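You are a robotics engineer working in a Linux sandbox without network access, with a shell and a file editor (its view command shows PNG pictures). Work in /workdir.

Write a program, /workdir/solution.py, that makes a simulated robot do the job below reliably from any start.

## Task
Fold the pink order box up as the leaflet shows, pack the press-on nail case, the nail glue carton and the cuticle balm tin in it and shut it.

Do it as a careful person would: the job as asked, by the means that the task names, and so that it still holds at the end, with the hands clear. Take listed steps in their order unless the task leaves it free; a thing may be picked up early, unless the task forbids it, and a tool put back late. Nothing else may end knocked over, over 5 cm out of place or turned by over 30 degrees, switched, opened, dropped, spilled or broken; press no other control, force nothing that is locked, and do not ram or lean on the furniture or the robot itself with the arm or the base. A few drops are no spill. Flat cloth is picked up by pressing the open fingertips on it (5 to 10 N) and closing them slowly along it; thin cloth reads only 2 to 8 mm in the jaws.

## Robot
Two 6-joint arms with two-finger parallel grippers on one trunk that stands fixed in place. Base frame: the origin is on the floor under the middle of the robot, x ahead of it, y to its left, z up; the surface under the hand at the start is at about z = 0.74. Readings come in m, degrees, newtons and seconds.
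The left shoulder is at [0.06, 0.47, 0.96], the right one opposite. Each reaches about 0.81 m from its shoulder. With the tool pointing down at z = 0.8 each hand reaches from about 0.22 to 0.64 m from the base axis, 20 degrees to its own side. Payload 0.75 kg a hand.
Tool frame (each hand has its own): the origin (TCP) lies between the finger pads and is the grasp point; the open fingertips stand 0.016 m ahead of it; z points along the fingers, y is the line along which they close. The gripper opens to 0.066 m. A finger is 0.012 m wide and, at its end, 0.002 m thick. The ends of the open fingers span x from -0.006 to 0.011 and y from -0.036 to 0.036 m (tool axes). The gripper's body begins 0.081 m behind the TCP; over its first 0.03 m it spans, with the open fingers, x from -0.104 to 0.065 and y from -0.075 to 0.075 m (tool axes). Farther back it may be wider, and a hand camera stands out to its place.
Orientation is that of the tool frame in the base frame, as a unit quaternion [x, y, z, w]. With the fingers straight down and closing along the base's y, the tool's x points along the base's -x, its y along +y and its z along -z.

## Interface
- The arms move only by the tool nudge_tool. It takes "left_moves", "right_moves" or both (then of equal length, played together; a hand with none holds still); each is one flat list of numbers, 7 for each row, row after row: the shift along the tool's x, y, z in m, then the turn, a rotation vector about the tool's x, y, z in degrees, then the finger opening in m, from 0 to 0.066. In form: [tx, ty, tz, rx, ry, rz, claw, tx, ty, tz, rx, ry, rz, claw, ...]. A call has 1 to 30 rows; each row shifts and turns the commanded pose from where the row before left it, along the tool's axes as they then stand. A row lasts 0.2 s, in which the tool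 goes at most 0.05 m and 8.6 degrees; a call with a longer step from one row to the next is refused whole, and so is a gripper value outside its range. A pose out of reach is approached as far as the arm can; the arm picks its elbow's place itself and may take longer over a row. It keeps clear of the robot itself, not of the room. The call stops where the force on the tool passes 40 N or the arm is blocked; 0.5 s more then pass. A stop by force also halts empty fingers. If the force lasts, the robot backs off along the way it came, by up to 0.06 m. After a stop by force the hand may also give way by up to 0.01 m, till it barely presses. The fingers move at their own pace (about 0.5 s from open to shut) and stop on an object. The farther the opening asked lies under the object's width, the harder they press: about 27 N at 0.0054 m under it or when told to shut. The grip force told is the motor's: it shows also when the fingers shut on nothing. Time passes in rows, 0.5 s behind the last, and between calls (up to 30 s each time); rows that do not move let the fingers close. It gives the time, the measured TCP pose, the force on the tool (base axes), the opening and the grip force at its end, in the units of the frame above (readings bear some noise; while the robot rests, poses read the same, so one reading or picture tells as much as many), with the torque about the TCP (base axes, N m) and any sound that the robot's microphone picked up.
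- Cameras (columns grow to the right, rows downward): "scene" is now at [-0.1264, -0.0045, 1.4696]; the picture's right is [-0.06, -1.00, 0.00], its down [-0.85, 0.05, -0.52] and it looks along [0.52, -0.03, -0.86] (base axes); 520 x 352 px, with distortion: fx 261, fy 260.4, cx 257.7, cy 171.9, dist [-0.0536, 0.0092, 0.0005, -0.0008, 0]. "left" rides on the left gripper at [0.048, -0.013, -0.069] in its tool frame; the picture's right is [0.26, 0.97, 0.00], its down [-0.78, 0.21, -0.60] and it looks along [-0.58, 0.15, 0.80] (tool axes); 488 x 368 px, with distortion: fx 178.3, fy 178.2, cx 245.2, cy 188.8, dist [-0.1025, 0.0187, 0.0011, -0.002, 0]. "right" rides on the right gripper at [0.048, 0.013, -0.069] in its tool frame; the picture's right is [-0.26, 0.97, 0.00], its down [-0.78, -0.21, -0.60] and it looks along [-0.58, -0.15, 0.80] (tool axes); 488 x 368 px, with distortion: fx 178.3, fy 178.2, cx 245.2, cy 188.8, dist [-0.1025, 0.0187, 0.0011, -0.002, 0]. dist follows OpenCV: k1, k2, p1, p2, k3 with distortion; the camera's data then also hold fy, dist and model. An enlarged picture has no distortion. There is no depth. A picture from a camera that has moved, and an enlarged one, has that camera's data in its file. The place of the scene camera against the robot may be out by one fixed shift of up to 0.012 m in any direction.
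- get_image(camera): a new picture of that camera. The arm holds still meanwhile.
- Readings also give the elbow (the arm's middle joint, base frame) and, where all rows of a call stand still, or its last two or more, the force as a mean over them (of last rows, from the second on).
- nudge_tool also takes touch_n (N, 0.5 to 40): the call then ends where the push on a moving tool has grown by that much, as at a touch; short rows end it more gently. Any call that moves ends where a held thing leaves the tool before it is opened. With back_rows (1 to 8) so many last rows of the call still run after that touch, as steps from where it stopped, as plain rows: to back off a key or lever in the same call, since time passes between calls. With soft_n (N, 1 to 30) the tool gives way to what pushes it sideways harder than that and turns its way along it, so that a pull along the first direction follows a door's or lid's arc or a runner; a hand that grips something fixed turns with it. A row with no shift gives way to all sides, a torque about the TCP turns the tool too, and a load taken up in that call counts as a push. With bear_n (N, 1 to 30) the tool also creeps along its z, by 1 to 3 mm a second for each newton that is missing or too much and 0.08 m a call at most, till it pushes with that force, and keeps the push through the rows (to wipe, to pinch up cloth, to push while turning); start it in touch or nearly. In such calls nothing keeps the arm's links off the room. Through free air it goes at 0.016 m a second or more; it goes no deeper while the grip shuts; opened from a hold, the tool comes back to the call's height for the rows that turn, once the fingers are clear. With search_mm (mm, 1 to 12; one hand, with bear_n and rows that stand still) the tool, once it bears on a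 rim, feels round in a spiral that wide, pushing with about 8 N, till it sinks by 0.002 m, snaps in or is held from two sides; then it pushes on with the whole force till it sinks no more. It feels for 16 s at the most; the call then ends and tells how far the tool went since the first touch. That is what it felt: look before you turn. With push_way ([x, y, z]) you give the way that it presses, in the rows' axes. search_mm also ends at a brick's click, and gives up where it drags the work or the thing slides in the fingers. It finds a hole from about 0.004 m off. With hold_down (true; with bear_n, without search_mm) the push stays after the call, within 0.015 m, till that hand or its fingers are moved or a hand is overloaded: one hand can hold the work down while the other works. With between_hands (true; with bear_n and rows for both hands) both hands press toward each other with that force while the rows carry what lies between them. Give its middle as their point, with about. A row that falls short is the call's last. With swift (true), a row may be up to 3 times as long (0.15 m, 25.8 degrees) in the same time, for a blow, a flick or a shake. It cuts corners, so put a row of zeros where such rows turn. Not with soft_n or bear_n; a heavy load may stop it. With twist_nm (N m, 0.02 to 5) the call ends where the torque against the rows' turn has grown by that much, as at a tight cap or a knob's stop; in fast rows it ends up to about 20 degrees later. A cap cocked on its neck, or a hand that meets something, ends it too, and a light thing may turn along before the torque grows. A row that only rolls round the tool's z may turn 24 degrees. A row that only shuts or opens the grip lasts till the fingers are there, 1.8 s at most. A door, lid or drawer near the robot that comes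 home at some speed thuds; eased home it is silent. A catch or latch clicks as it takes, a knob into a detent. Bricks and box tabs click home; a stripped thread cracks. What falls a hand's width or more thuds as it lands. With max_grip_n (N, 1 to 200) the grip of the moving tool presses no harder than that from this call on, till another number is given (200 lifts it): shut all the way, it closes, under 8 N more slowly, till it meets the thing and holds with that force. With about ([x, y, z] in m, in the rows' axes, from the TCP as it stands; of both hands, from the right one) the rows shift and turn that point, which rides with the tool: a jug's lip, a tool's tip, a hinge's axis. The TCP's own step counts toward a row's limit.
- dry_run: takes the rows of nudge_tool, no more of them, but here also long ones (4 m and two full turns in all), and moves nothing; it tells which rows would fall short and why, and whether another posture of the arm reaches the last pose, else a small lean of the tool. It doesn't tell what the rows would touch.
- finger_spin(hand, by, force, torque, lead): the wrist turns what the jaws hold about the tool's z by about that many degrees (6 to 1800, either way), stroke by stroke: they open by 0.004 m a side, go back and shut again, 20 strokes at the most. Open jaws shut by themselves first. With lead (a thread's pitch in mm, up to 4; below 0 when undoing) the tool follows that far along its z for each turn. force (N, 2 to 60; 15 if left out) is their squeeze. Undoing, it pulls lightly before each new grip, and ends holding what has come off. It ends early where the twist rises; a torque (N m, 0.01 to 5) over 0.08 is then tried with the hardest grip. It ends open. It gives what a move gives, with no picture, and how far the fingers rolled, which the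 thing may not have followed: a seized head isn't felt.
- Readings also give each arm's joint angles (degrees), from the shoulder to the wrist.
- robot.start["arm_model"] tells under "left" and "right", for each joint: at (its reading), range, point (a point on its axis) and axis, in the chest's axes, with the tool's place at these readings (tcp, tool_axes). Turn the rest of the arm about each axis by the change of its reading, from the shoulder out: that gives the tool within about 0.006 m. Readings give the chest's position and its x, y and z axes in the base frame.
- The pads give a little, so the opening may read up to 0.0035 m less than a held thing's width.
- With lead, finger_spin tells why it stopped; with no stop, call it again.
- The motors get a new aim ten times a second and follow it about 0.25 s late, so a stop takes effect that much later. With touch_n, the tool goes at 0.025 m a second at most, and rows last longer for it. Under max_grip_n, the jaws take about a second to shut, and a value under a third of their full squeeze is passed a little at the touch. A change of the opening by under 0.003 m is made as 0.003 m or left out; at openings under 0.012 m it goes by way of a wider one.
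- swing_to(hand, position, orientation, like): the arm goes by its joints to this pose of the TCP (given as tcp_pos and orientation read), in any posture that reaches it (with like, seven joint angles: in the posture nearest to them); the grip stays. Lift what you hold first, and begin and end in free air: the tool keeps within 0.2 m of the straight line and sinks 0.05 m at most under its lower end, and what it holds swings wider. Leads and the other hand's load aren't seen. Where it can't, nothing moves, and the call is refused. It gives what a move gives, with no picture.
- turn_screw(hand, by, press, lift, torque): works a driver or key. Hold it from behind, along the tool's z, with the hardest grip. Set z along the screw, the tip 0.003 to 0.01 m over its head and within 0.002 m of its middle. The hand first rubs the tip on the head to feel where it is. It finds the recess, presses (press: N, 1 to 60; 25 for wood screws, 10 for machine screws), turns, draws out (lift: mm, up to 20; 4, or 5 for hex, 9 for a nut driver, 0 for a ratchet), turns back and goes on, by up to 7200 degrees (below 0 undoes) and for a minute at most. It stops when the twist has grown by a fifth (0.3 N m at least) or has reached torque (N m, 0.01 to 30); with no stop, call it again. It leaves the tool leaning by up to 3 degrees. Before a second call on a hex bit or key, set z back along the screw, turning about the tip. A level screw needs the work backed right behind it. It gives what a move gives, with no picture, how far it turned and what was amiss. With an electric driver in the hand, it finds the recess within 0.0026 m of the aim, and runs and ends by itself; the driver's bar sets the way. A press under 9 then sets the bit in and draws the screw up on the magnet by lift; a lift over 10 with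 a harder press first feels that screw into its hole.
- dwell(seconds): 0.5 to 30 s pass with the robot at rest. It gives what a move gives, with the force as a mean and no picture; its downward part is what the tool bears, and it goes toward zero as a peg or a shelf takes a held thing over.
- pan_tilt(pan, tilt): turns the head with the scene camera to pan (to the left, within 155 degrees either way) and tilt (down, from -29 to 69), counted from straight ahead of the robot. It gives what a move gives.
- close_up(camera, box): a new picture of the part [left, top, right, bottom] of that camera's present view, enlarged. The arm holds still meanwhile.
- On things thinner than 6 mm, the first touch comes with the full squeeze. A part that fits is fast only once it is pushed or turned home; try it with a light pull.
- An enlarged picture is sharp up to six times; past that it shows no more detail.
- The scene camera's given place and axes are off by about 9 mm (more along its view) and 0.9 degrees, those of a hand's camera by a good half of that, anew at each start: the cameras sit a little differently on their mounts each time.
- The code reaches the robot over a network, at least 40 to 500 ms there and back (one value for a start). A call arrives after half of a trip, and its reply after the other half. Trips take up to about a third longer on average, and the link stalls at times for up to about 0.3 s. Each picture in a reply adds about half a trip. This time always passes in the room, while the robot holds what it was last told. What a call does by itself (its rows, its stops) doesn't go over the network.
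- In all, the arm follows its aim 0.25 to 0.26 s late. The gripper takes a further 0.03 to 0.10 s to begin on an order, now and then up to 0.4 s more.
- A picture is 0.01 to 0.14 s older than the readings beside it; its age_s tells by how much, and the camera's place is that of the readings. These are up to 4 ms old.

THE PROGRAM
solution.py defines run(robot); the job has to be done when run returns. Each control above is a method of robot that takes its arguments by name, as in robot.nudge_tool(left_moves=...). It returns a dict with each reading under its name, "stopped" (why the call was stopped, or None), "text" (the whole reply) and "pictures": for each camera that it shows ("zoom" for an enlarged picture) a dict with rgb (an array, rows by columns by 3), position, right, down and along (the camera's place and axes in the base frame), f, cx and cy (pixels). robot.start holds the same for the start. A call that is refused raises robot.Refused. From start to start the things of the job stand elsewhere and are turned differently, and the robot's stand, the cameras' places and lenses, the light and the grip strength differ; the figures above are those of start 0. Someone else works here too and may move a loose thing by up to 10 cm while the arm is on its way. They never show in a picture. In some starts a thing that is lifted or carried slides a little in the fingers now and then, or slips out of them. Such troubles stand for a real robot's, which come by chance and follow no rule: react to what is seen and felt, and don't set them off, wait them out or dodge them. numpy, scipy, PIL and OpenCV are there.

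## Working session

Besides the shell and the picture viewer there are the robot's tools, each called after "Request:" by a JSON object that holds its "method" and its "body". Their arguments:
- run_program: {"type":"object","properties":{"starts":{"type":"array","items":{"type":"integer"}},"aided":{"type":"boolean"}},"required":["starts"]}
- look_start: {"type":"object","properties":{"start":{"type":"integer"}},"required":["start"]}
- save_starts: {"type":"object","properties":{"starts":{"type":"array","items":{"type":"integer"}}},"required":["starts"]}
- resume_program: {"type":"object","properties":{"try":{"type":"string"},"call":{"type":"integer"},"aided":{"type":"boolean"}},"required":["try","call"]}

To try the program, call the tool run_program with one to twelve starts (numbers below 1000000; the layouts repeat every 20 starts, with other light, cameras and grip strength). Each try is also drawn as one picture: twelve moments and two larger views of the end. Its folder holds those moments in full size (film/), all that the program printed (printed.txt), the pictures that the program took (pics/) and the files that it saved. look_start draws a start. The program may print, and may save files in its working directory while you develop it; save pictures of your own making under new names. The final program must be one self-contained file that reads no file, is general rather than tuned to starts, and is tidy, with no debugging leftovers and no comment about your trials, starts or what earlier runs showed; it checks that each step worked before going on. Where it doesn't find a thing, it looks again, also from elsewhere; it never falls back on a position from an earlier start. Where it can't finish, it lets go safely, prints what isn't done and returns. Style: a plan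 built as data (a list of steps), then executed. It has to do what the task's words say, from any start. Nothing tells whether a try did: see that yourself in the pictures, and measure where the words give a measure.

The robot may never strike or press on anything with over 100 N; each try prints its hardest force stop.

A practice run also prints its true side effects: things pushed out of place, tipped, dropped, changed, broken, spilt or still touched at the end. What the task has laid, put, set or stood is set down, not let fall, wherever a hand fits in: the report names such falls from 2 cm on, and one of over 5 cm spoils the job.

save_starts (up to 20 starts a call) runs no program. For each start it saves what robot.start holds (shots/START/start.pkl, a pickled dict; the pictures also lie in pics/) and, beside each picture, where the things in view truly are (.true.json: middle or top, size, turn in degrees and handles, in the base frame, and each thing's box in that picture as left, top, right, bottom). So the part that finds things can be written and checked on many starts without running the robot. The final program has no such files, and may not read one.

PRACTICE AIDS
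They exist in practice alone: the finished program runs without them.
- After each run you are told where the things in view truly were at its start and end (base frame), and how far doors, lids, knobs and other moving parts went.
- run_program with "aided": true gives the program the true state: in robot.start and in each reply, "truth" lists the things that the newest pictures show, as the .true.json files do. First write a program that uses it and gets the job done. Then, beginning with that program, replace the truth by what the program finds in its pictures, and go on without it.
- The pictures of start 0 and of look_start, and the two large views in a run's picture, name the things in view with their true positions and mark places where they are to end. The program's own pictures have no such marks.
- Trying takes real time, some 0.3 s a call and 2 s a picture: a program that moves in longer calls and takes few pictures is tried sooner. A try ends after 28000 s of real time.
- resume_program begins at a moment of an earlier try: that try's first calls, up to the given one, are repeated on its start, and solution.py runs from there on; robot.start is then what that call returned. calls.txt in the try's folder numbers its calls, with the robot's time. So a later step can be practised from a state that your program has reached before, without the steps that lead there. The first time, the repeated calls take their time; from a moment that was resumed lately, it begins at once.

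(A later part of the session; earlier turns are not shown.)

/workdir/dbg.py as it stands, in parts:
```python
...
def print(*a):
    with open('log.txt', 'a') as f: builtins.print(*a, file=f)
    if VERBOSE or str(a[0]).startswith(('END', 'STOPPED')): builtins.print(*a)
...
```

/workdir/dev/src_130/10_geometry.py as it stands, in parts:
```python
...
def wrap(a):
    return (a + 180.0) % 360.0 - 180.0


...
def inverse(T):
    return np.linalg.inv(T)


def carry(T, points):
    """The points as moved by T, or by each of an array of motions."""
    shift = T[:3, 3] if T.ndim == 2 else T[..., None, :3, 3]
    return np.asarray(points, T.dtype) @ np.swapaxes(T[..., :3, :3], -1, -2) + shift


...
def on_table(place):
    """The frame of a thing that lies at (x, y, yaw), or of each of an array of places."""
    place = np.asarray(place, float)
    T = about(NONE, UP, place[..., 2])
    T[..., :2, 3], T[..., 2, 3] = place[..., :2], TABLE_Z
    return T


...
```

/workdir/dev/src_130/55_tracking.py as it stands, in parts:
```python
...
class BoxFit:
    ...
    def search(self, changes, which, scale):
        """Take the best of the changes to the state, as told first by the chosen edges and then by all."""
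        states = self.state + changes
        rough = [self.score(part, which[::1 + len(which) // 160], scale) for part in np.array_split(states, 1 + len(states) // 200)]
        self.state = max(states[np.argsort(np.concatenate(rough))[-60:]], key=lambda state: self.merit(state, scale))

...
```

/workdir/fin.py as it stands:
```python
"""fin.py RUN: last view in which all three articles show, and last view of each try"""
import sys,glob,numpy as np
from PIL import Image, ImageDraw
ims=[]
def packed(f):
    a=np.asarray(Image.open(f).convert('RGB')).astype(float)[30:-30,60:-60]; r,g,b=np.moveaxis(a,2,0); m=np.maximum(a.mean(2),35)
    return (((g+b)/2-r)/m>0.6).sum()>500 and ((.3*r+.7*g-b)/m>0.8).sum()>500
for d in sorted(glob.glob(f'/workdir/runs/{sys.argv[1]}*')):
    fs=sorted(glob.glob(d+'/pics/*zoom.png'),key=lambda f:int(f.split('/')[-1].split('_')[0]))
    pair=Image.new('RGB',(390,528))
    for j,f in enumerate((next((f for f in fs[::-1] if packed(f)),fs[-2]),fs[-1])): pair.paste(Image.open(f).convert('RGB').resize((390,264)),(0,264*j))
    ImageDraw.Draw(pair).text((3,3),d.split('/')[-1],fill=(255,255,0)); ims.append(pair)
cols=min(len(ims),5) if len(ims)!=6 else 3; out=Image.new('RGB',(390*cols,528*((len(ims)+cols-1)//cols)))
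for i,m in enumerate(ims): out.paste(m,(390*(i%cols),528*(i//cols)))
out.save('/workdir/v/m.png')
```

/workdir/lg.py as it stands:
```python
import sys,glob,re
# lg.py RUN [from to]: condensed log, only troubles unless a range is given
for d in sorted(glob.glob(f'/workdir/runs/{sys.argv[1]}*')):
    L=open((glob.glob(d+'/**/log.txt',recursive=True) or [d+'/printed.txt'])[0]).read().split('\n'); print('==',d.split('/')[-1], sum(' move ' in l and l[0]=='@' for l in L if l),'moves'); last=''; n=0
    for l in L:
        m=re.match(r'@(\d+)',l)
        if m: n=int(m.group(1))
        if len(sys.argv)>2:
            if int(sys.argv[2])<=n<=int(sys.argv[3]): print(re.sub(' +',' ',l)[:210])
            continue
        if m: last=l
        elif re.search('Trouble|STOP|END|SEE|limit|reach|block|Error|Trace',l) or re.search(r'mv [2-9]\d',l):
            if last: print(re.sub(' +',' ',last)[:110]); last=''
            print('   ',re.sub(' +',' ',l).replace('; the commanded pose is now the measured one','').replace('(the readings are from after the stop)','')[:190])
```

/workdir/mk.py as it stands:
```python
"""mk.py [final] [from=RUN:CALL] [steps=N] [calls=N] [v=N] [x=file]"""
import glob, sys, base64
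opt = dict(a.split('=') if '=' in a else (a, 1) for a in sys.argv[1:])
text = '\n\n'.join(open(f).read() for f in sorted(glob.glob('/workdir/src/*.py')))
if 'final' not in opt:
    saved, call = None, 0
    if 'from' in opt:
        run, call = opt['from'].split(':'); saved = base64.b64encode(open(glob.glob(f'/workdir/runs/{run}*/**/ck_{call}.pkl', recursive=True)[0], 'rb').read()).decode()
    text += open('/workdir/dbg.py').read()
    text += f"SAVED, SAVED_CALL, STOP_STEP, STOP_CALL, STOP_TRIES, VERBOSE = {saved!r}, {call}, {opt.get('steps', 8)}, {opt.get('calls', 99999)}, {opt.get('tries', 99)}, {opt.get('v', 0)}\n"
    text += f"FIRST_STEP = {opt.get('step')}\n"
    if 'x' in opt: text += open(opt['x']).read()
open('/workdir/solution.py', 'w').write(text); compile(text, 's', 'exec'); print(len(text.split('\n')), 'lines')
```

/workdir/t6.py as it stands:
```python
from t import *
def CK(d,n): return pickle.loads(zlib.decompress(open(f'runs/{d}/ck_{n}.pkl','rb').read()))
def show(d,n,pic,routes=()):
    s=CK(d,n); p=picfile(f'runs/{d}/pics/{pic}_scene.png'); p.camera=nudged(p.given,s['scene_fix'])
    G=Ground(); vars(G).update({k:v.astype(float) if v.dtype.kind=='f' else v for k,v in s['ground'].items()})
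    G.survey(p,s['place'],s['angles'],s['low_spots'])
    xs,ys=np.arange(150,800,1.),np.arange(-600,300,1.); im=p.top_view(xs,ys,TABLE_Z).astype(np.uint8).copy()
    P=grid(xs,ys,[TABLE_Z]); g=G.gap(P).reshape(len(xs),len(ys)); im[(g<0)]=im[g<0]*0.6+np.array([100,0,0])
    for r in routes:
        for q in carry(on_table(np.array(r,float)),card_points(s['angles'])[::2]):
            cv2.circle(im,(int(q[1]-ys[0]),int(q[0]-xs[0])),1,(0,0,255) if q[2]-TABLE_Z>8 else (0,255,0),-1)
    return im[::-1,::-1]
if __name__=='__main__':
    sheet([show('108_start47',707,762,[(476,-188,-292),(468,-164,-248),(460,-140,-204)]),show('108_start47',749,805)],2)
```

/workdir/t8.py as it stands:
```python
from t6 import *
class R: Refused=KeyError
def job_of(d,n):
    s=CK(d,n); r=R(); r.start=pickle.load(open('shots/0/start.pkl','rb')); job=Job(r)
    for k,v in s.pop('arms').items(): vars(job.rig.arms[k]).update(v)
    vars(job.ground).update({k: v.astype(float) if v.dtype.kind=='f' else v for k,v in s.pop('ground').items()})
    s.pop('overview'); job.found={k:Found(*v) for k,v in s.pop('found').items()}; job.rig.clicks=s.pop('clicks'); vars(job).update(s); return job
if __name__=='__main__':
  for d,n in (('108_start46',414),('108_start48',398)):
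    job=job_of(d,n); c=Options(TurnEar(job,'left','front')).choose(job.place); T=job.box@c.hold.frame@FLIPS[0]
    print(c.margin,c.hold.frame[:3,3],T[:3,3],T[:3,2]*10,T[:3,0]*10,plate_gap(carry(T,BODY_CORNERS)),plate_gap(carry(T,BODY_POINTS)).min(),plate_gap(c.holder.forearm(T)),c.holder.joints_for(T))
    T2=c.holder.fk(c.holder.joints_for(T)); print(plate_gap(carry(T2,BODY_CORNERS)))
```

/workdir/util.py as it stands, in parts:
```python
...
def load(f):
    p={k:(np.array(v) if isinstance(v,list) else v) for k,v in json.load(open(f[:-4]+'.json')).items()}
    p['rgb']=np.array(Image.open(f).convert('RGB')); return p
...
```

Request:
{"method": "run_program", "body": {"starts": [86,87,88,89,90,91]}}

```text
start 86: the program ran to its end; ended at 2222 s after 949 calls; force stops 0; side effects: none; picture: runs/130_start86/film.png
truly, at the start (base frame, m): pink order box middle [0.316, -0.151, 0.741], turned -138.0 degrees; press-on nail case middle [0.505, 0.005, 0.756], turned -137.0 degrees; pink order box inside top [0.318, -0.152, 0.743], turned -138.0 degrees; nail glue carton middle [0.451, 0.064, 0.756], turned -137.0 degrees; cuticle balm tin middle [0.4, 0.119, 0.756], turned -137.0 degrees; order board middle [0.451, 0.064, 0.744], turned -137.0 degrees; pink order box left front ear middle [0.333, -0.012, 0.741], turned to -0.0 degrees (shut 90.0, open 0.0); pink order box back wall middle [0.377, -0.218, 0.741], turned to -0.0 degrees (shut 90.0, open 0.0); pink order box right side middle [0.238, -0.221, 0.741], turned to -0.0 degrees (shut 90.0, open 0.0); pink order box front wall middle [0.256, -0.084, 0.741], turned to -0.0 degrees (shut 90.0, open 0.0); pink order box left side middle [0.395, -0.081, 0.741], turned to -0.0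 degrees (shut 90.0, open 0.0); pink order box wall top middle [0.238, -0.064, 0.741], turned to -0.0 degrees (shut 90.0, open 0.0); pink order box right back ear middle [0.298, -0.288, 0.741], turned to 0.0 degrees (shut 90.0, open 0.0); pink order box right front ear middle [0.177, -0.152, 0.741], turned to -0.0 degrees (shut 90.0, open 0.0); pink order box left back ear middle [0.454, -0.148, 0.741], turned to 0.0 degrees (shut 90.0, open 0.0); pink order box inner wall middle [0.221, -0.044, 0.741], turned to 0.0 degrees (shut 90.0, open 0.0)
truly, at the end (base frame, m): pink order box middle [0.346, -0.115, 0.741], turned -157.0 degrees; press-on nail case middle [0.376, -0.105, 0.751], turned 113.0 degrees; pink order box inside top [0.347, -0.116, 0.743], turned -157.0 degrees; pink order box right back ear middle [0.32, -0.194, 0.765], turned to 89.4 degrees (shut 90.0, open 0.0); pink order box back wall middle [0.372, -0.177, 0.765], turned to 87.3 degrees (shut 90.0, open 0.0); pink order box right lid wing middle [0.276, -0.149, 0.77], turned to 88.5 degrees (shut 90.0, open 0.0); pink order box right side middle [0.271, -0.146, 0.765], turned to 90.8 degrees (shut 90.0, open 0.0); pink order box lid middle [0.349, -0.121, 0.788], turned to 93.2 degrees (shut 90.0, open 0.0); pink order box left back ear middle [0.421, -0.152, 0.765], turned to 89.4 degrees (shut 90.0, open 0.0); order box leaflet middle [0.636, -0.415, 0.873], turned -133.0 degrees; pink order box right front ear middle [0.274, -0.076, 0.765], turned to 89.6 degrees (shut 90.0, open 0.0); pink order box wall top middle [0.322, -0.056, 0.788], turned to 91.3 degrees (shut 90.0, open 0.0); pink order box left lid wing middle [0.419, -0.089, 0.77], turned to 88.4 degrees (shut 90.0, open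 0.0); pink order box lid flap middle [0.325, -0.064, 0.768], turned to 86.4 degrees (shut 90.0, open 0.0); pink order box inner wall middle [0.323, -0.06, 0.765], turned to 87.8 degrees (shut 90.0, open 0.0); pink order box left side middle [0.421, -0.083, 0.765], turned to 90.5 degrees (shut 90.0, open 0.0)
truly, parts that move: pink order box left front ear turns from 90 (shut) to 0 (open) degrees: -0 at the start, -72.2 to 156.1 on the way, 89.6 at the end; pink order box back wall turns from 90 (shut) to 0 (open) degrees: -0 at the start, -0.9 to 87.3 on the way, 87.3 at the end; pink order box right side turns from 90 (shut) to 0 (open) degrees: -0 at the start, -0 to 152.2 on the way, 90.8 at the end; pink order box front wall turns from 90 (shut) to 0 (open) degrees: -0 at the start, -0.8 to 91.3 on the way, 89.4 at the end; pink order box left side turns from 90 (shut) to 0 (open) degrees: -0 at the start, -0 to 158.8 on the way, 90.5 at the end; pink order box wall top turns from 90 (shut) to 0 (open) degrees: -0 at the start, -0.3 to 99.4 on the way, 91.3 at the end; pink order box right back ear turns from 90 (shut) to 0 (open) degrees: 0 at the start, -50.7 to 157.6 on the way, 89.4 at the end; pink order box right front ear turns from 90 (shut) to 0 (open) degrees: -0 at the start, -50.7 to 157 on the way, 89.6 at the end
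END 949 pics 154 t 2221.8

start 87: the program ran to its end; ended at 2531 s after 1088 calls; force stops 0; side effects: none; picture: runs/130_start87/film.png
truly, at the start (base frame, m): pink order box middle [0.302, -0.144, 0.741], turned -128.0 degrees; press-on nail case middle [0.526, -0.034, 0.756], turned -129.0 degrees; pink order box inside top [0.304, -0.145, 0.743], turned -128.0 degrees; nail glue carton middle [0.464, 0.017, 0.756], turned -129.0 degrees; cuticle balm tin middle [0.406, 0.064, 0.756], turned -129.0 degrees; pink order box left front ear middle [0.295, -0.004, 0.741], turned to -0.0 degrees (shut 90.0, open 0.0); order board middle [0.464, 0.017, 0.744], turned -129.0 degrees; pink order box left side middle [0.367, -0.061, 0.741], turned to -0.0 degrees (shut 90.0, open 0.0); pink order box front wall middle [0.231, -0.088, 0.741], turned to -0.0 degrees (shut 90.0, open 0.0); pink order box wall top middle [0.21, -0.071, 0.741], turned to -0.0 degrees (shut 90.0, open 0.0); pink order box left back ear middle [0.438, -0.117, 0.741], turned to 0.0 degrees (shut 90.0, open 0.0); pink order box inner wall middle [0.189, -0.055, 0.741], turned to 0.0 degrees (shut 90.0, open 0.0); pink order box back wall middle [0.373, -0.199, 0.741], turned to -0.0 degrees (shut 90.0, open 0.0); pink order box right side middle [0.237, -0.226, 0.741], turned to -0.0 degrees (shut 90.0, open 0.0); pink order box right back ear middle [0.308, -0.282, 0.741], turned to 0.0 degrees (shut 90.0, open 0.0); pink order box right front ear middle [0.165, -0.169, 0.741], turned to -0.0 degrees (shut 90.0, open 0.0)
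truly, at the end (base frame, m): pink order box middle [0.348, -0.129, 0.741], turned -160.0 degrees; press-on nail case middle [0.379, -0.122, 0.751], turned 111.0 degrees; pink order box inside top [0.349, -0.131, 0.743], turned -160.0 degrees; nail glue carton middle [0.33, -0.158, 0.751], turned 21.0 degrees; pink order box right back ear middle [0.318, -0.208, 0.765], turned to 89.4 degrees (shut 90.0, open 0.0); pink order box back wall middle [0.371, -0.193, 0.765], turned to 87.3 degrees (shut 90.0, open 0.0); pink order box right lid wing middle [0.277, -0.16, 0.77], turned to 88.0 degrees (shut 90.0, open 0.0); pink order box right side middle [0.271, -0.158, 0.765], turned to 89.5 degrees (shut 90.0, open 0.0); pink order box lid middle [0.35, -0.136, 0.788], turned to 93.3 degrees (shut 90.0, open 0.0); order box leaflet middle [0.6, -0.425, 0.873], turned -132.0 degrees; pink order box left back ear middle [0.421, -0.17, 0.764], turned to 89.5 degrees (shut 90.0, open 0.0); pink order box right front ear middle [0.277, -0.088, 0.765], turned to 89.6 degrees (shut 90.0, open 0.0); pink order box wall top middle [0.326, -0.07, 0.788], turned to 91.5 degrees (shut 90.0, open 0.0); pink order box left lid wing middle [0.422, -0.107, 0.77], turned to 88.7 degrees (shut 90.0, open 0.0); pink order box lid flap middle [0.329, -0.078, 0.768], turned to 86.3 degrees (shut 90.0, open 0.0); pink order box left side middle [0.424, -0.102, 0.765], turned to 91.2 degrees (shut 90.0, open 0.0)
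truly, parts that move: pink order box left front ear turns from 90 (shut) to 0 (open) degrees: -0 at the start, -67.6 to 157.3 on the way, 89.6 at the end; pink order box left side turns from 90 (shut) to 0 (open) degrees: -0 at the start, -0 to 157.3 on the way, 91.2 at the end; pink order box front wall turns from 90 (shut) to 0 (open) degrees: -0 at the start, -0 to 91.5 on the way, 89.4 at the end; pink order box wall top turns from 90 (shut) to 0 (open) degrees: -0 at the start, -0 to 98.7 on the way, 91.5 at the end; pink order box left back ear turns from 90 (shut) to 0 (open) degrees: 0 at the start, -67.5 to 157.7 on the way, 89.5 at the end; pink order box inner wall turns from 90 (shut) to 0 (open) degrees: 0 at the start, 0 to 109.4 on the way, 87.7 at the end; pink order box back wall turns from 90 (shut) to 0 (open) degrees: -0 at the start, -0.6 to 87.3 on the way, 87.3 at the end; pink order box right side turns from 90 (shut) to 0 (open) degrees: -0 at the start, -0 to 144.8 on the way, 89.5 at the end
END 1088 pics 170 t 2530.1

start 88: the program ran to its end; ended at 2333 s after 1015 calls; force stops 0; side effects: none; picture: runs/130_start88/film.png
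truly, at the start (base frame, m): pink order box middle [0.333, -0.131, 0.741], turned -126.0 degrees; press-on nail case middle [0.542, -0.033, 0.756], turned -145.0 degrees; pink order box inside top [0.334, -0.132, 0.743], turned -126.0 degrees; nail glue carton middle [0.496, 0.032, 0.756], turned -145.0 degrees; cuticle balm tin middle [0.452, 0.093, 0.756], turned -145.0 degrees; pink order box right back ear middle [0.343, -0.268, 0.741], turned to 0.0 degrees (shut 90.0, open 0.0); pink order box back wall middle [0.405, -0.184, 0.741], turned to -0.0 degrees (shut 90.0, open 0.0); pink order box right side middle [0.27, -0.215, 0.741], turned to -0.0 degrees (shut 90.0, open 0.0); pink order box right lid wing middle [0.42, -0.312, 0.741], turned to 0.0 degrees (shut 90.0, open 0.0); pink order box lid middle [0.474, -0.235, 0.741], turned to -0.0 degrees (shut 90.0, open 0.0); pink order box left back ear middle [0.467, -0.099, 0.741], turned to 0.0 degrees (shut 90.0, open 0.0); pink order box front wall middle [0.26, -0.077, 0.741], turned to -0.0 degrees (shut 90.0, open 0.0); pink order box right front ear middle [0.196, -0.16, 0.741], turned to -0.0 degrees (shut 90.0, open 0.0); pink order box left side middle [0.395, -0.046, 0.741], turned to -0.0 degrees (shut 90.0, open 0.0); pink order box left lid wing middle [0.532, -0.16, 0.741], turned to 0.0 degrees (shut 90.0, open 0.0); pink order box lid flap middle [0.539, -0.282, 0.741], turned to 0.0 degrees (shut 90.0, open 0.0)
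truly, at the end (base frame, m): pink order box middle [0.348, -0.087, 0.741], turned 175.0 degrees; press-on nail case middle [0.378, -0.095, 0.751], turned 86.0 degrees; pink order box inside top [0.347, -0.088, 0.743], turned 175.0 degrees; nail glue carton middle [0.316, -0.104, 0.751], turned -4.0 degrees; pink order box back wall middle [0.341, -0.154, 0.765], turned to 87.3 degrees (shut 90.0, open 0.0); pink order box right back ear middle [0.287, -0.145, 0.764], turned to 89.5 degrees (shut 90.0, open 0.0); pink order box left back ear middle [0.397, -0.155, 0.765], turned to 89.4 degrees (shut 90.0, open 0.0); order box leaflet middle [0.603, -0.459, 0.873], turned -147.0 degrees; pink order box lid middle [0.347, -0.094, 0.788], turned to 92.9 degrees (shut 90.0, open 0.0); pink order box right lid wing middle [0.27, -0.084, 0.771], turned to 88.9 degrees (shut 90.0, open 0.0); pink order box right side middle [0.267, -0.079, 0.765], turned to 91.1 degrees (shut 90.0, open 0.0); pink order box left lid wing middle [0.424, -0.098, 0.771], turned to 88.7 degrees (shut 90.0, open 0.0); pink order box left side middle [0.429, -0.094, 0.765], turned to 90.0 degrees (shut 90.0, open 0.0); pink order box wall top middle [0.353, -0.023, 0.788], turned to 94.0 degrees (shut 90.0, open 0.0); pink order box lid flap middle [0.353, -0.032, 0.769], turned to 86.6 degrees (shut 90.0, open 0.0)
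truly, parts that move: pink order box right back ear turns from 90 (shut) to 0 (open) degrees: 0 at the start, -58.7 to 157.6 on the way, 89.5 at the end; pink order box back wall turns from 90 (shut) to 0 (open) degrees: -0 at the start, -0.4 to 87.3 on the way, 87.3 at the end; pink order box right side turns from 90 (shut) to 0 (open) degrees: -0 at the start, -0 to 154.5 on the way, 91.1 at the end; pink order box right lid wing turns from 90 (shut) to 0 (open) degrees: 0 at the start, 0 to 151.2 on the way, 88.9 at the end; pink order box lid turns from 90 (shut) to 0 (open) degrees: -0 at the start, -0 to 93 on the way, 92.9 at the end; pink order box left back ear turns from 90 (shut) to 0 (open) degrees: 0 at the start, -35.8 to 156.9 on the way, 89.4 at the end; pink order box front wall turns from 90 (shut) to 0 (open) degrees: -0 at the start, -1.4 to 91.4 on the way, 89.4 at the end; pink order box right front ear turns from 90 (shut) to 0 (open) degrees: -0 at the start, -58.7 to 155.8 on the way, 89.6 at the end
END 1015 pics 142 t 2333.2

start 89: the program ran to its end; ended at 2172 s after 977 calls; force stops 0; side effects: none; picture: runs/130_start89/film.png
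truly, at the start (base frame, m): pink order box middle [0.31, -0.149, 0.741], turned -139.0 degrees; press-on nail case middle [0.494, -0.006, 0.756], turned -141.0 degrees; pink order box inside top [0.311, -0.15, 0.743], turned -139.0 degrees; nail glue carton middle [0.443, 0.056, 0.756], turned -141.0 degrees; cuticle balm tin middle [0.396, 0.114, 0.756], turned -141.0 degrees; order board middle [0.443, 0.056, 0.744], turned -141.0 degrees; pink order box left front ear middle [0.328, -0.01, 0.741], turned to -0.0 degrees (shut 90.0, open 0.0); pink order box inner wall middle [0.215, -0.041, 0.741], turned to 0.0 degrees (shut 90.0, open 0.0); pink order box back wall middle [0.37, -0.217, 0.741], turned to -0.0 degrees (shut 90.0, open 0.0); pink order box left side middle [0.389, -0.079, 0.741], turned to -0.0 degrees (shut 90.0, open 0.0); pink order box wall top middle [0.233, -0.061, 0.741], turned to -0.0 degrees (shut 90.0, open 0.0); pink order box front wall middle [0.251, -0.081, 0.741], turned to -0.0 degrees (shut 90.0, open 0.0); pink order box right side middle [0.232, -0.219, 0.741], turned to -0.0 degrees (shut 90.0, open 0.0); pink order box right back ear middle [0.291, -0.286, 0.741], turned to 0.0 degrees (shut 90.0, open 0.0); pink order box left back ear middle [0.448, -0.147, 0.741], turned to 0.0 degrees (shut 90.0, open 0.0); pink order box right front ear middle [0.17, -0.149, 0.741], turned to -0.0 degrees (shut 90.0, open 0.0)
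truly, at the end (base frame, m): pink order box middle [0.324, -0.129, 0.741], turned 177.0 degrees; press-on nail case middle [0.357, -0.132, 0.751], turned 87.0 degrees; pink order box inside top [0.324, -0.131, 0.743], turned 177.0 degrees; nail glue carton middle [0.292, -0.149, 0.751], turned -2.0 degrees; cuticle balm tin middle [0.295, -0.105, 0.752], turned -53.0 degrees; pink order box back wall middle [0.321, -0.197, 0.765], turned to 87.3 degrees (shut 90.0, open 0.0); pink order box right back ear middle [0.267, -0.19, 0.765], turned to 89.4 degrees (shut 90.0, open 0.0); pink order box left back ear middle [0.376, -0.195, 0.765], turned to 89.4 degrees (shut 90.0, open 0.0); pink order box lid middle [0.324, -0.136, 0.787], turned to 93.6 degrees (shut 90.0, open 0.0); pink order box right lid wing middle [0.247, -0.13, 0.77], turned to 88.8 degrees (shut 90.0, open 0.0); pink order box right side middle [0.243, -0.125, 0.765], turned to 90.4 degrees (shut 90.0, open 0.0); pink order box left lid wing middle [0.402, -0.138, 0.77], turned to 88.3 degrees (shut 90.0, open 0.0); order box leaflet middle [0.619, -0.452, 0.873], turned -150.0 degrees; pink order box left side middle [0.406, -0.133, 0.765], turned to 90.5 degrees (shut 90.0, open 0.0); pink order box wall top middle [0.328, -0.066, 0.788], turned to 92.8 degrees (shut 90.0, open 0.0); pink order box lid flap middle [0.327, -0.074, 0.767], turned to 85.9 degrees (shut 90.0, open 0.0)
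truly, parts that move: pink order box left front ear turns from 90 (shut) to 0 (open) degrees: -0 at the start, -63.1 to 157.2 on the way, 89.6 at the end; pink order box inner wall turns from 90 (shut) to 0 (open) degrees: 0 at the start, 0 to 108.5 on the way, 86.4 at the end; pink order box back wall turns from 90 (shut) to 0 (open) degrees: -0 at the start, -0.6 to 87.3 on the way, 87.3 at the end; pink order box left side turns from 90 (shut) to 0 (open) degrees: -0 at the start, -0 to 155.9 on the way, 90.5 at the end; pink order box wall top turns from 90 (shut) to 0 (open) degrees: -0 at the start, -0.2 to 98.5 on the way, 92.8 at the end; pink order box front wall turns from 90 (shut) to 0 (open) degrees: -0 at the start, -0.5 to 91.3 on the way, 89.4 at the end; pink order box right side turns from 90 (shut) to 0 (open) degrees: -0 at the start, -0 to 150.7 on the way, 90.4 at the end; pink order box right back ear turns from 90 (shut) to 0 (open) degrees: 0 at the start, -45.1 to 158 on the way, 89.4 at the end
END 977 pics 154 t 2172.2

start 90: the program ran to its end; ended at 2326 s after 938 calls; force stops 0; side effects: none; picture: runs/130_start90/film.png
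truly, at the start (base frame, m): pink order box middle [0.293, -0.144, 0.741], turned -120.0 degrees; press-on nail case middle [0.5, -0.019, 0.756], turned -140.0 degrees; pink order box inside top [0.295, -0.145, 0.743], turned -120.0 degrees; nail glue carton middle [0.449, 0.042, 0.756], turned -140.0 degrees; cuticle balm tin middle [0.4, 0.099, 0.756], turned -140.0 degrees; pink order box left front ear middle [0.266, -0.007, 0.741], turned to -0.0 degrees (shut 90.0, open 0.0); order board middle [0.449, 0.042, 0.744], turned -140.0 degrees; pink order box left side middle [0.346, -0.053, 0.741], turned to -0.0 degrees (shut 90.0, open 0.0); pink order box left back ear middle [0.424, -0.098, 0.741], turned to 0.0 degrees (shut 90.0, open 0.0); pink order box front wall middle [0.215, -0.099, 0.741], turned to -0.0 degrees (shut 90.0, open 0.0); pink order box wall top middle [0.192, -0.085, 0.741], turned to -0.0 degrees (shut 90.0, open 0.0); pink order box back wall middle [0.371, -0.189, 0.741], turned to -0.0 degrees (shut 90.0, open 0.0); pink order box right back ear middle [0.318, -0.28, 0.741], turned to 0.0 degrees (shut 90.0, open 0.0); pink order box lid middle [0.445, -0.232, 0.741], turned to -0.0 degrees (shut 90.0, open 0.0); pink order box right lid wing middle [0.4, -0.315, 0.741], turned to 0.0 degrees (shut 90.0, open 0.0); pink order box right side middle [0.241, -0.235, 0.741], turned to -0.0 degrees (shut 90.0, open 0.0)
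truly, at the end (base frame, m): pink order box middle [0.371, -0.138, 0.741], turned 159.0 degrees; press-on nail case middle [0.399, -0.152, 0.751], turned 68.0 degrees; pink order box inside top [0.37, -0.139, 0.743], turned 159.0 degrees; pink order box back wall middle [0.346, -0.201, 0.765], turned to 87.5 degrees (shut 90.0, open 0.0); pink order box left back ear middle [0.399, -0.217, 0.765], turned to 89.4 degrees (shut 90.0, open 0.0); pink order box right back ear middle [0.297, -0.177, 0.764], turned to 89.5 degrees (shut 90.0, open 0.0); pink order box lid middle [0.368, -0.144, 0.785], turned to 95.3 degrees (shut 90.0, open 0.0); pink order box left lid wing middle [0.441, -0.171, 0.768], turned to 88.3 degrees (shut 90.0, open 0.0); pink order box left side middle [0.447, -0.167, 0.765], turned to 90.4 degrees (shut 90.0, open 0.0); pink order box right lid wing middle [0.297, -0.114, 0.768], turned to 88.9 degrees (shut 90.0, open 0.0); pink order box right side middle [0.296, -0.108, 0.765], turned to 91.1 degrees (shut 90.0, open 0.0); order box leaflet middle [0.637, -0.445, 0.873], turned -146.0 degrees; pink order box wall top middle [0.394, -0.079, 0.788], turned to 91.5 degrees (shut 90.0, open 0.0); pink order box lid flap middle [0.391, -0.086, 0.763], turned to 84.3 degrees (shut 90.0, open 0.0); pink order box inner wall middle [0.393, -0.082, 0.765], turned to 87.6 degrees (shut 90.0, open 0.0); pink order box left front ear middle [0.443, -0.098, 0.765], turned to 89.6 degrees (shut 90.0, open 0.0)
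truly, parts that move: pink order box left front ear turns from 90 (shut) to 0 (open) degrees: -0 at the start, -57.7 to 157.7 on the way, 89.6 at the end; pink order box left side turns from 90 (shut) to 0 (open) degrees: -0 at the start, -0 to 154.2 on the way, 90.4 at the end; pink order box left back ear turns from 90 (shut) to 0 (open) degrees: 0 at the start, -57.6 to 157.1 on the way, 89.4 at the end; pink order box front wall turns from 90 (shut) to 0 (open) degrees: -0 at the start, -2.1 to 91.4 on the way, 89.4 at the end; pink order box wall top turns from 90 (shut) to 0 (open) degrees: -0 at the start, -0.2 to 99.6 on the way, 91.5 at the end; pink order box back wall turns from 90 (shut) to 0 (open) degrees: -0 at the start, -0.6 to 87.5 on the way, 87.5 at the end; pink order box right back ear turns from 90 (shut) to 0 (open) degrees: 0 at the start, -59.6 to 158.4 on the way, 89.5 at the end; pink order box lid turns from 90 (shut) to 0 (open) degrees: -0 at the start, -0 to 95.3 on the way, 95.3 at the end
END 938 pics 137 t 2325.8

start 91: the program ran to its end; ended at 1964 s after 873 calls; force stops 0; side effects: none; picture: runs/130_start91/film.png
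truly, at the start (base frame, m): pink order box middle [0.386, -0.123, 0.741], turned -130.0 degrees; press-on nail case middle [0.59, -0.03, 0.756], turned -141.0 degrees; pink order box inside top [0.387, -0.124, 0.743], turned -130.0 degrees; nail glue carton middle [0.54, 0.032, 0.756], turned -141.0 degrees; cuticle balm tin middle [0.492, 0.09, 0.756], turned -141.0 degrees; pink order box right side middle [0.318, -0.203, 0.741], turned to -0.0 degrees (shut 90.0, open 0.0); pink order box back wall middle [0.454, -0.181, 0.741], turned to -0.0 degrees (shut 90.0, open 0.0); pink order box right back ear middle [0.386, -0.261, 0.741], turned to 0.0 degrees (shut 90.0, open 0.0); pink order box front wall middle [0.317, -0.064, 0.741], turned to -0.0 degrees (shut 90.0, open 0.0); pink order box right front ear middle [0.247, -0.143, 0.741], turned to -0.0 degrees (shut 90.0, open 0.0); pink order box left side middle [0.454, -0.042, 0.741], turned to -0.0 degrees (shut 90.0, open 0.0); pink order box wall top middle [0.296, -0.047, 0.741], turned to -0.0 degrees (shut 90.0, open 0.0); pink order box lid middle [0.519, -0.236, 0.741], turned to -0.0 degrees (shut 90.0, open 0.0); pink order box left back ear middle [0.522, -0.1, 0.741], turned to 0.0 degrees (shut 90.0, open 0.0); pink order box right lid wing middle [0.46, -0.31, 0.741], turned to 0.0 degrees (shut 90.0, open 0.0); pink order box inner wall middle [0.276, -0.03, 0.741], turned to 0.0 degrees (shut 90.0, open 0.0)
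truly, at the end (base frame, m): pink order box middle [0.364, -0.099, 0.741], turned -173.0 degrees; press-on nail case middle [0.578, -0.002, 0.756], turned -138.0 degrees; pink order box inside top [0.365, -0.101, 0.743], turned -173.0 degrees; nail glue carton middle [0.54, 0.032, 0.756], turned -141.0 degrees; cuticle balm tin middle [0.492, 0.09, 0.756], turned -141.0 degrees; pink order box lid flap middle [0.384, -0.262, 0.891], turned to 55.5 degrees (shut 90.0, open 0.0); pink order box right lid wing middle [0.303, -0.232, 0.834], turned to 90.6 degrees (shut 90.0, open 0.0); pink order box lid middle [0.381, -0.236, 0.822], turned to 18.1 degrees (shut 90.0, open 0.0); pink order box left lid wing middle [0.455, -0.213, 0.834], turned to 90.4 degrees (shut 90.0, open 0.0); pink order box right back ear middle [0.318, -0.169, 0.765], turned to 89.7 degrees (shut 90.0, open 0.0); pink order box back wall middle [0.374, -0.184, 0.756], turned to 38.5 degrees (shut 90.0, open 0.0); pink order box left back ear middle [0.426, -0.155, 0.765], turned to 90.8 degrees (shut 90.0, open 0.0); pink order box right side middle [0.284, -0.109, 0.765], turned to 90.8 degrees (shut 90.0, open 0.0); order box leaflet middle [0.662, -0.423, 0.873], turned -148.0 degrees; pink order box left side middle [0.445, -0.09, 0.765], turned to 90.2 degrees (shut 90.0, open 0.0); pink order box wall top middle [0.357, -0.036, 0.788], turned to 94.0 degrees (shut 90.0, open 0.0)
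truly, parts that move: pink order box right side turns from 90 (shut) to 0 (open) degrees: -0 at the start, -0 to 155.4 on the way, 90.8 at the end; pink order box back wall turns from 90 (shut) to 0 (open) degrees: -0 at the start, -0.6 to 83.4 on the way, 38.5 at the end; pink order box right back ear turns from 90 (shut) to 0 (open) degrees: 0 at the start, -61.4 to 156.6 on the way, 89.7 at the end; pink order box front wall turns from 90 (shut) to 0 (open) degrees: -0 at the start, -1.6 to 91.3 on the way, 89.4 at the end; pink order box right front ear turns from 90 (shut) to 0 (open) degrees: -0 at the start, -61.4 to 157.2 on the way, 89.6 at the end; pink order box left side turns from 90 (shut) to 0 (open) degrees: -0 at the start, -0 to 147.3 on the way, 90.2 at the end; pink order box wall top turns from 90 (shut) to 0 (open) degrees: -0 at the start, -0.1 to 98.6 on the way, 94 at the end; pink order box lid turns from 90 (shut) to 0 (open) degrees: -0 at the start, -0.1 to 51.1 on the way, 18.1 at the end
STOPPED there is no place where the hands could work on the press-on nail case step 6 call 873
```

```bash
cd /workdir; python3 lg.py 130 | cut -c1-150; grep -h "lifted off" runs/130_*/log.txt | awk '{print $NF}' | sort | uniq -c | tr '\n' ' '; echo; tail -8 runs/130_start91/log.txt | cut -c1-200; python3 fin.py 130; sed -n '/^class Ground/,$p' src/45_room.py
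```

```text
== 130_start86 7 moves
@823 t1952 nail glue carton: R(-30, 0, 0)1 m17 cpu 0
    Trouble with the nail glue carton: it has been moved.
@904 t2110 lid: R(-16, 25)0 m17 hold [-31. -60. 53.] lean 57 cpu 1
    END 949 pics 154 t 2221.8
== 130_start87 7 moves
@203 t456 right side's edge: R(24,)0 m10 hold [-35. 0. 3.] lean 39 cpu 0
    Trouble with the right side's edge: the right finger stuck.
@947 t2242 nail glue carton: R(-22, 0, 0)0 m18 cpu 0
    Trouble with the nail glue carton: the right hand closed to 0.0 mm.
@1046 t2418 lid: R(-16, 25)0 m17 hold [-31. -60. 53.] lean 57 cpu 1
    END 1088 pics 170 t 2530.1
== 130_start88 4 moves
@911 t2110 cuticle balm tin: L(12, 30, 180)1 m22 cpu 0
    Trouble with the cuticle balm tin: it slipped out of the left hand.
@968 t2214 lid: R(-8, 25)1 m10 hold [-31. -60. 52.] lean 51 cpu 1
    END 1015 pics 142 t 2333.2
== 130_start89 7 moves
@837 t1876 nail glue carton: R(-30, 0, 0)1 m17 cpu 0
    Trouble with the nail glue carton: it has been moved.
@932 t2057 lid: R(-8, 25)1 m10 hold [-31. -60. 52.] lean 51 cpu 1
    END 977 pics 154 t 2172.2
== 130_start90 4 moves
@893 t2206 lid: R(16, -25)0 m13 hold [ 32. -60. 52.] lean 51 cpu 1
    END 938 pics 137 t 2325.8
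== 130_start91 4 moves
@834 t1893 press-on nail case: R(-30, 0, 0)0 m5 cpu 4
    Trouble with the press-on nail case: it has been moved.
@849 t1925 press-on nail case: R(-30, 0, 180)0 m-1 cpu 4
    Trouble with the press-on nail case: something is in the way.
    STOPPED there is no place where the hands could work on the press-on nail case step 6 call 873
      1 0.0       2 0.1       2 0.2       4 0.3       1 0.7       1 0.9 
  see 802 [0.94] mv 6 back 43 lid 18 lw 90
@802 t1820 flap: R(0, 35)0 m15 hold [0. 5. 3.] lean 24 cpu 5
  see 833 [0.92] mv 1 back 37 lid 19 flap 55
@834 t1893 press-on nail case: R(-30, 0, 0)0 m5 cpu 4
Trouble with the press-on nail case: it has been moved.
@849 t1925 press-on nail case: R(-30, 0, 180)0 m-1 cpu 4
Trouble with the press-on nail case: something is in the way.
STOPPED there is no place where the hands could work on the press-on nail case step 6 call 873
class Ground:
    """A map of what is not bare table. A patch with pink print on it is the leaflet and stands tall; the rest is low."""

    CELL, HIDDEN_X = 5.0, 245.0
    XS, YS = np.arange(0, 900, CELL), np.arange(-800, 800, CELL)

    def __init__(self):
        self.taken = self.tall = np.zeros((len(self.XS), len(self.YS)), bool)
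        self.low_gap = self.tall_gap = np.full(self.tall.shape, 999.0)
        self.tint = np.zeros(2)

    def survey(self, picture, place, angles, low_spots):
        def grown(mask, by):
            return cv2.dilate(mask.astype(np.uint8), cv2.getStructuringElement(cv2.MORPH_ELLIPSE, (2 * by + 1,) * 2)) > 0

        def signed_distance(mask):
            inside, outside = (cv2.distanceTransform(m.astype(np.uint8), cv2.DIST_L2, 5) for m in (mask, ~mask))
            return self.CELL * (np.minimum(outside, 200) - inside)

        view = cv2.blur(picture.top_view(self.XS, self.YS, TABLE_Z), (2, 2)) + 1
        box = grown(picture.top_view(self.XS, self.YS, TABLE_Z, picture.cover(panel_corners(place, angles))) > 0.3, 3)
        grey, tint = view.mean(2), np.log(view[..., ::2] / view[..., 1:2])
        ring = grown(box, 8) & ~box & (grey > 70)
        dark = grey < 0.42 * np.median(grey[ring])
        cells = grid(self.XS, self.YS).reshape(*grey.shape, 1, 2)
        in_view = cells[..., 0, 0] > self.HIDDEN_X
        self.tint = np.median(tint[ring], 0)
        other = in_view & ~box & ~grown(dark, 2) & (np.linalg.norm(tint - self.tint, axis=2) > 0.075)
        other = ~grown(~grown(~grown(~other, 1), 4), 3)
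        apart = np.linalg.norm(cells - np.reshape(low_spots, (-1, 2)), axis=-1).min(-1, initial=999) > 105
        patches = cv2.connectedComponents((other & apart).astype(np.uint8))[1]
        pink = pink_mask(view) & ~grown(box, 4) & (patches > 0)
        printed = (np.bincount(patches[pink], minlength=patches.max() + 1) > 40)[patches]
        self.taken = np.where(box, self.taken, other | dark & in_view)
        self.tall = np.where(box, self.tall, printed & grown(pink & printed, 22))
        self.low_gap, self.tall_gap = signed_distance(self.taken), signed_distance(self.tall)

    def gap(self, points):
        """Distance of each point from the things on the table and from its edge."""
        i = np.clip((points[..., 0] - self.XS[0]) / self.CELL + 0.5, 0, len(self.XS) - 1).astype(np.int16)
        j = np.clip((points[..., 1] - self.YS[0]) / self.CELL + 0.5, 0, len(self.YS) - 1).astype(np.int16)
        height = points[..., 2] - TABLE_Z
        return np.minimum(np.maximum(self.low_gap[i, j], height - 25), self.tall_gap[i, j] + np.maximum(height - 15, 0) / 2.3)

    def hand_room(self, tools):
        """For each tool pose, how far the gripper's body is from the table, the things on it and the plate."""
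        points = carry(tools, BODY_CORNERS)
        return np.minimum(np.minimum(self.gap(points), plate_gap(points) - 10), points[..., 2] - TABLE_Z - 5).min(-1)

    def box_gaps(self, frames, points):
        """For each of the box's frames, how far those points of it are from other things, and from the plate.

        Flat card fits under the plate."""
        placed = carry(frames, points)
        return np.min([self.gap(placed), plate_gap(placed) + np.where(points[:, 2] > 8, -10, 90)], -1, initial=99)

    def box_room(self, frames, points):
        return self.box_gaps(frames, points).min(0)
```

View /workdir/v/m.png

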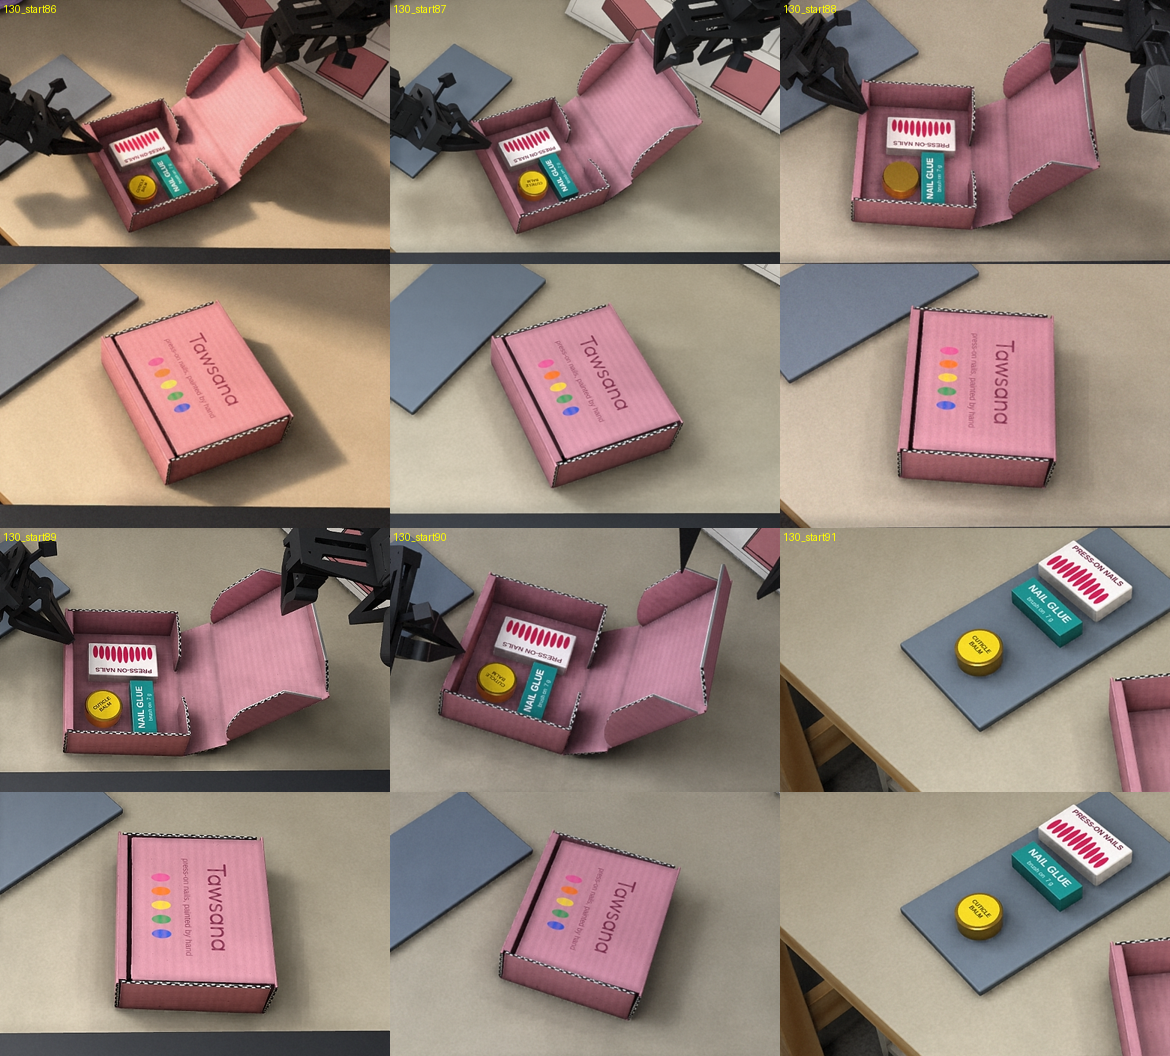

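```bash
cd /workdir && python3 mk.py final && cat > t21.py <<'EOF'
from t8 import *
import glob,re
for d in sorted(glob.glob('runs/112_*')+glob.glob('runs/122_*')+glob.glob('runs/128_*')+glob.glob('runs/130_*')):
    ns=sorted(int(re.search(r'ck_(\d+)',f).group(1)) for f in glob.glob(d+'/ck_*.pkl')); last={}; out=[]
    for n in ns:
        s=CK(d[5:],n)
        for k,v in s['found'].items():
            p=np.array(v[0]); inb=np.all(np.abs(carry(inverse(on_table(s['place'])),np.r_[p[:2],0])[:2])<[81,66])
            if k in last and not inb and np.linalg.norm(p[:2]-last[k][:2])>8: out.append('%s %s by %s fl %.0f'%(k.split()[-1],last[k].round().astype(int),np.r_[p[:2]-last[k][:2],wrap(2*(p[2]-last[k][2]))/2].round().astype(int),v[1]))
            if not inb: last[k]=p
    if out: print(d[5:],'; '.join(out))
EOF
python3 t21.py; python3 - <<'EOF'
import json,glob,numpy as np
for s in range(20):
    fs=glob.glob(f'/workdir/shots/{s}/**/*scene*.true.json',recursive=True)
    if not fs: continue
    t=json.load(open(fs[0])); t=t if isinstance(t,list) else t.get('things',t)
    print(s,end=': ')
    for x in t:
        if 'nail case' in x['name']:
            c=np.array(x['centre'][:2])*1000; print(c.round().astype(int),int(x['yaw']),int(np.linalg.norm(c-[60,-470])),end='; ')
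EOF
```

```text
2350 lines
112_start70 case [498 -18  42] by [ 2 -8 -3] fl 8
112_start71 case [591 -32  38] by [-331 -117   70] fl 0; carton [543  30  38] by [-232 -215  -12] fl 3
112_start72 case [516 -21  42] by [ 4 -8  0] fl 8
122_start74 case [516   1  54] by [-26  17   0] fl 8
122_start76 case [495 -16  43] by [-7 -6 -1] fl 8
122_start77 case [548 -31  47] by [-8  1 -1] fl 8
128_start81 case [510   1  46] by [-19  24  -1] fl 8; carton [454  57  46] by [-7  6 -4] fl 8
128_start84 tin [427 111   0] by [ 38 -37   0] fl 8
130_start87 carton [460  20  50] by [ 68 -33  -2] fl 8
130_start88 tin [444  93   0] by [20 -1  0] fl 8
130_start91 case [586 -44  38] by [ 4 10  0] fl 8; case [590 -34  38] by [-12  28   3] fl 8
0: [564 -64] -140 647; 1: [516   0] -134 654; 2: [521   9] -131 664; 3: [534 -33] -142 644; 4: [525 -12] -140 652; 5: [509  -4] -132 647; 6: [505   5] -137 650; 7: [526 -34] -129 638; 8: [542 -33] -145 650; 9: [494  -6] -141 635; 10: [500 -19] -140 630; 11: [590 -30] -141 688; 12: [525 -31] -139 639; 13: [505  -2] -143 645; 14: [519   2] -127 658; 15: [537 -26] -131 651; 16: [496  -8] -136 635; 17: [545 -31] -133 654; 18: [547 -86] -122 620; 19: [453 309] -89 872; 
```

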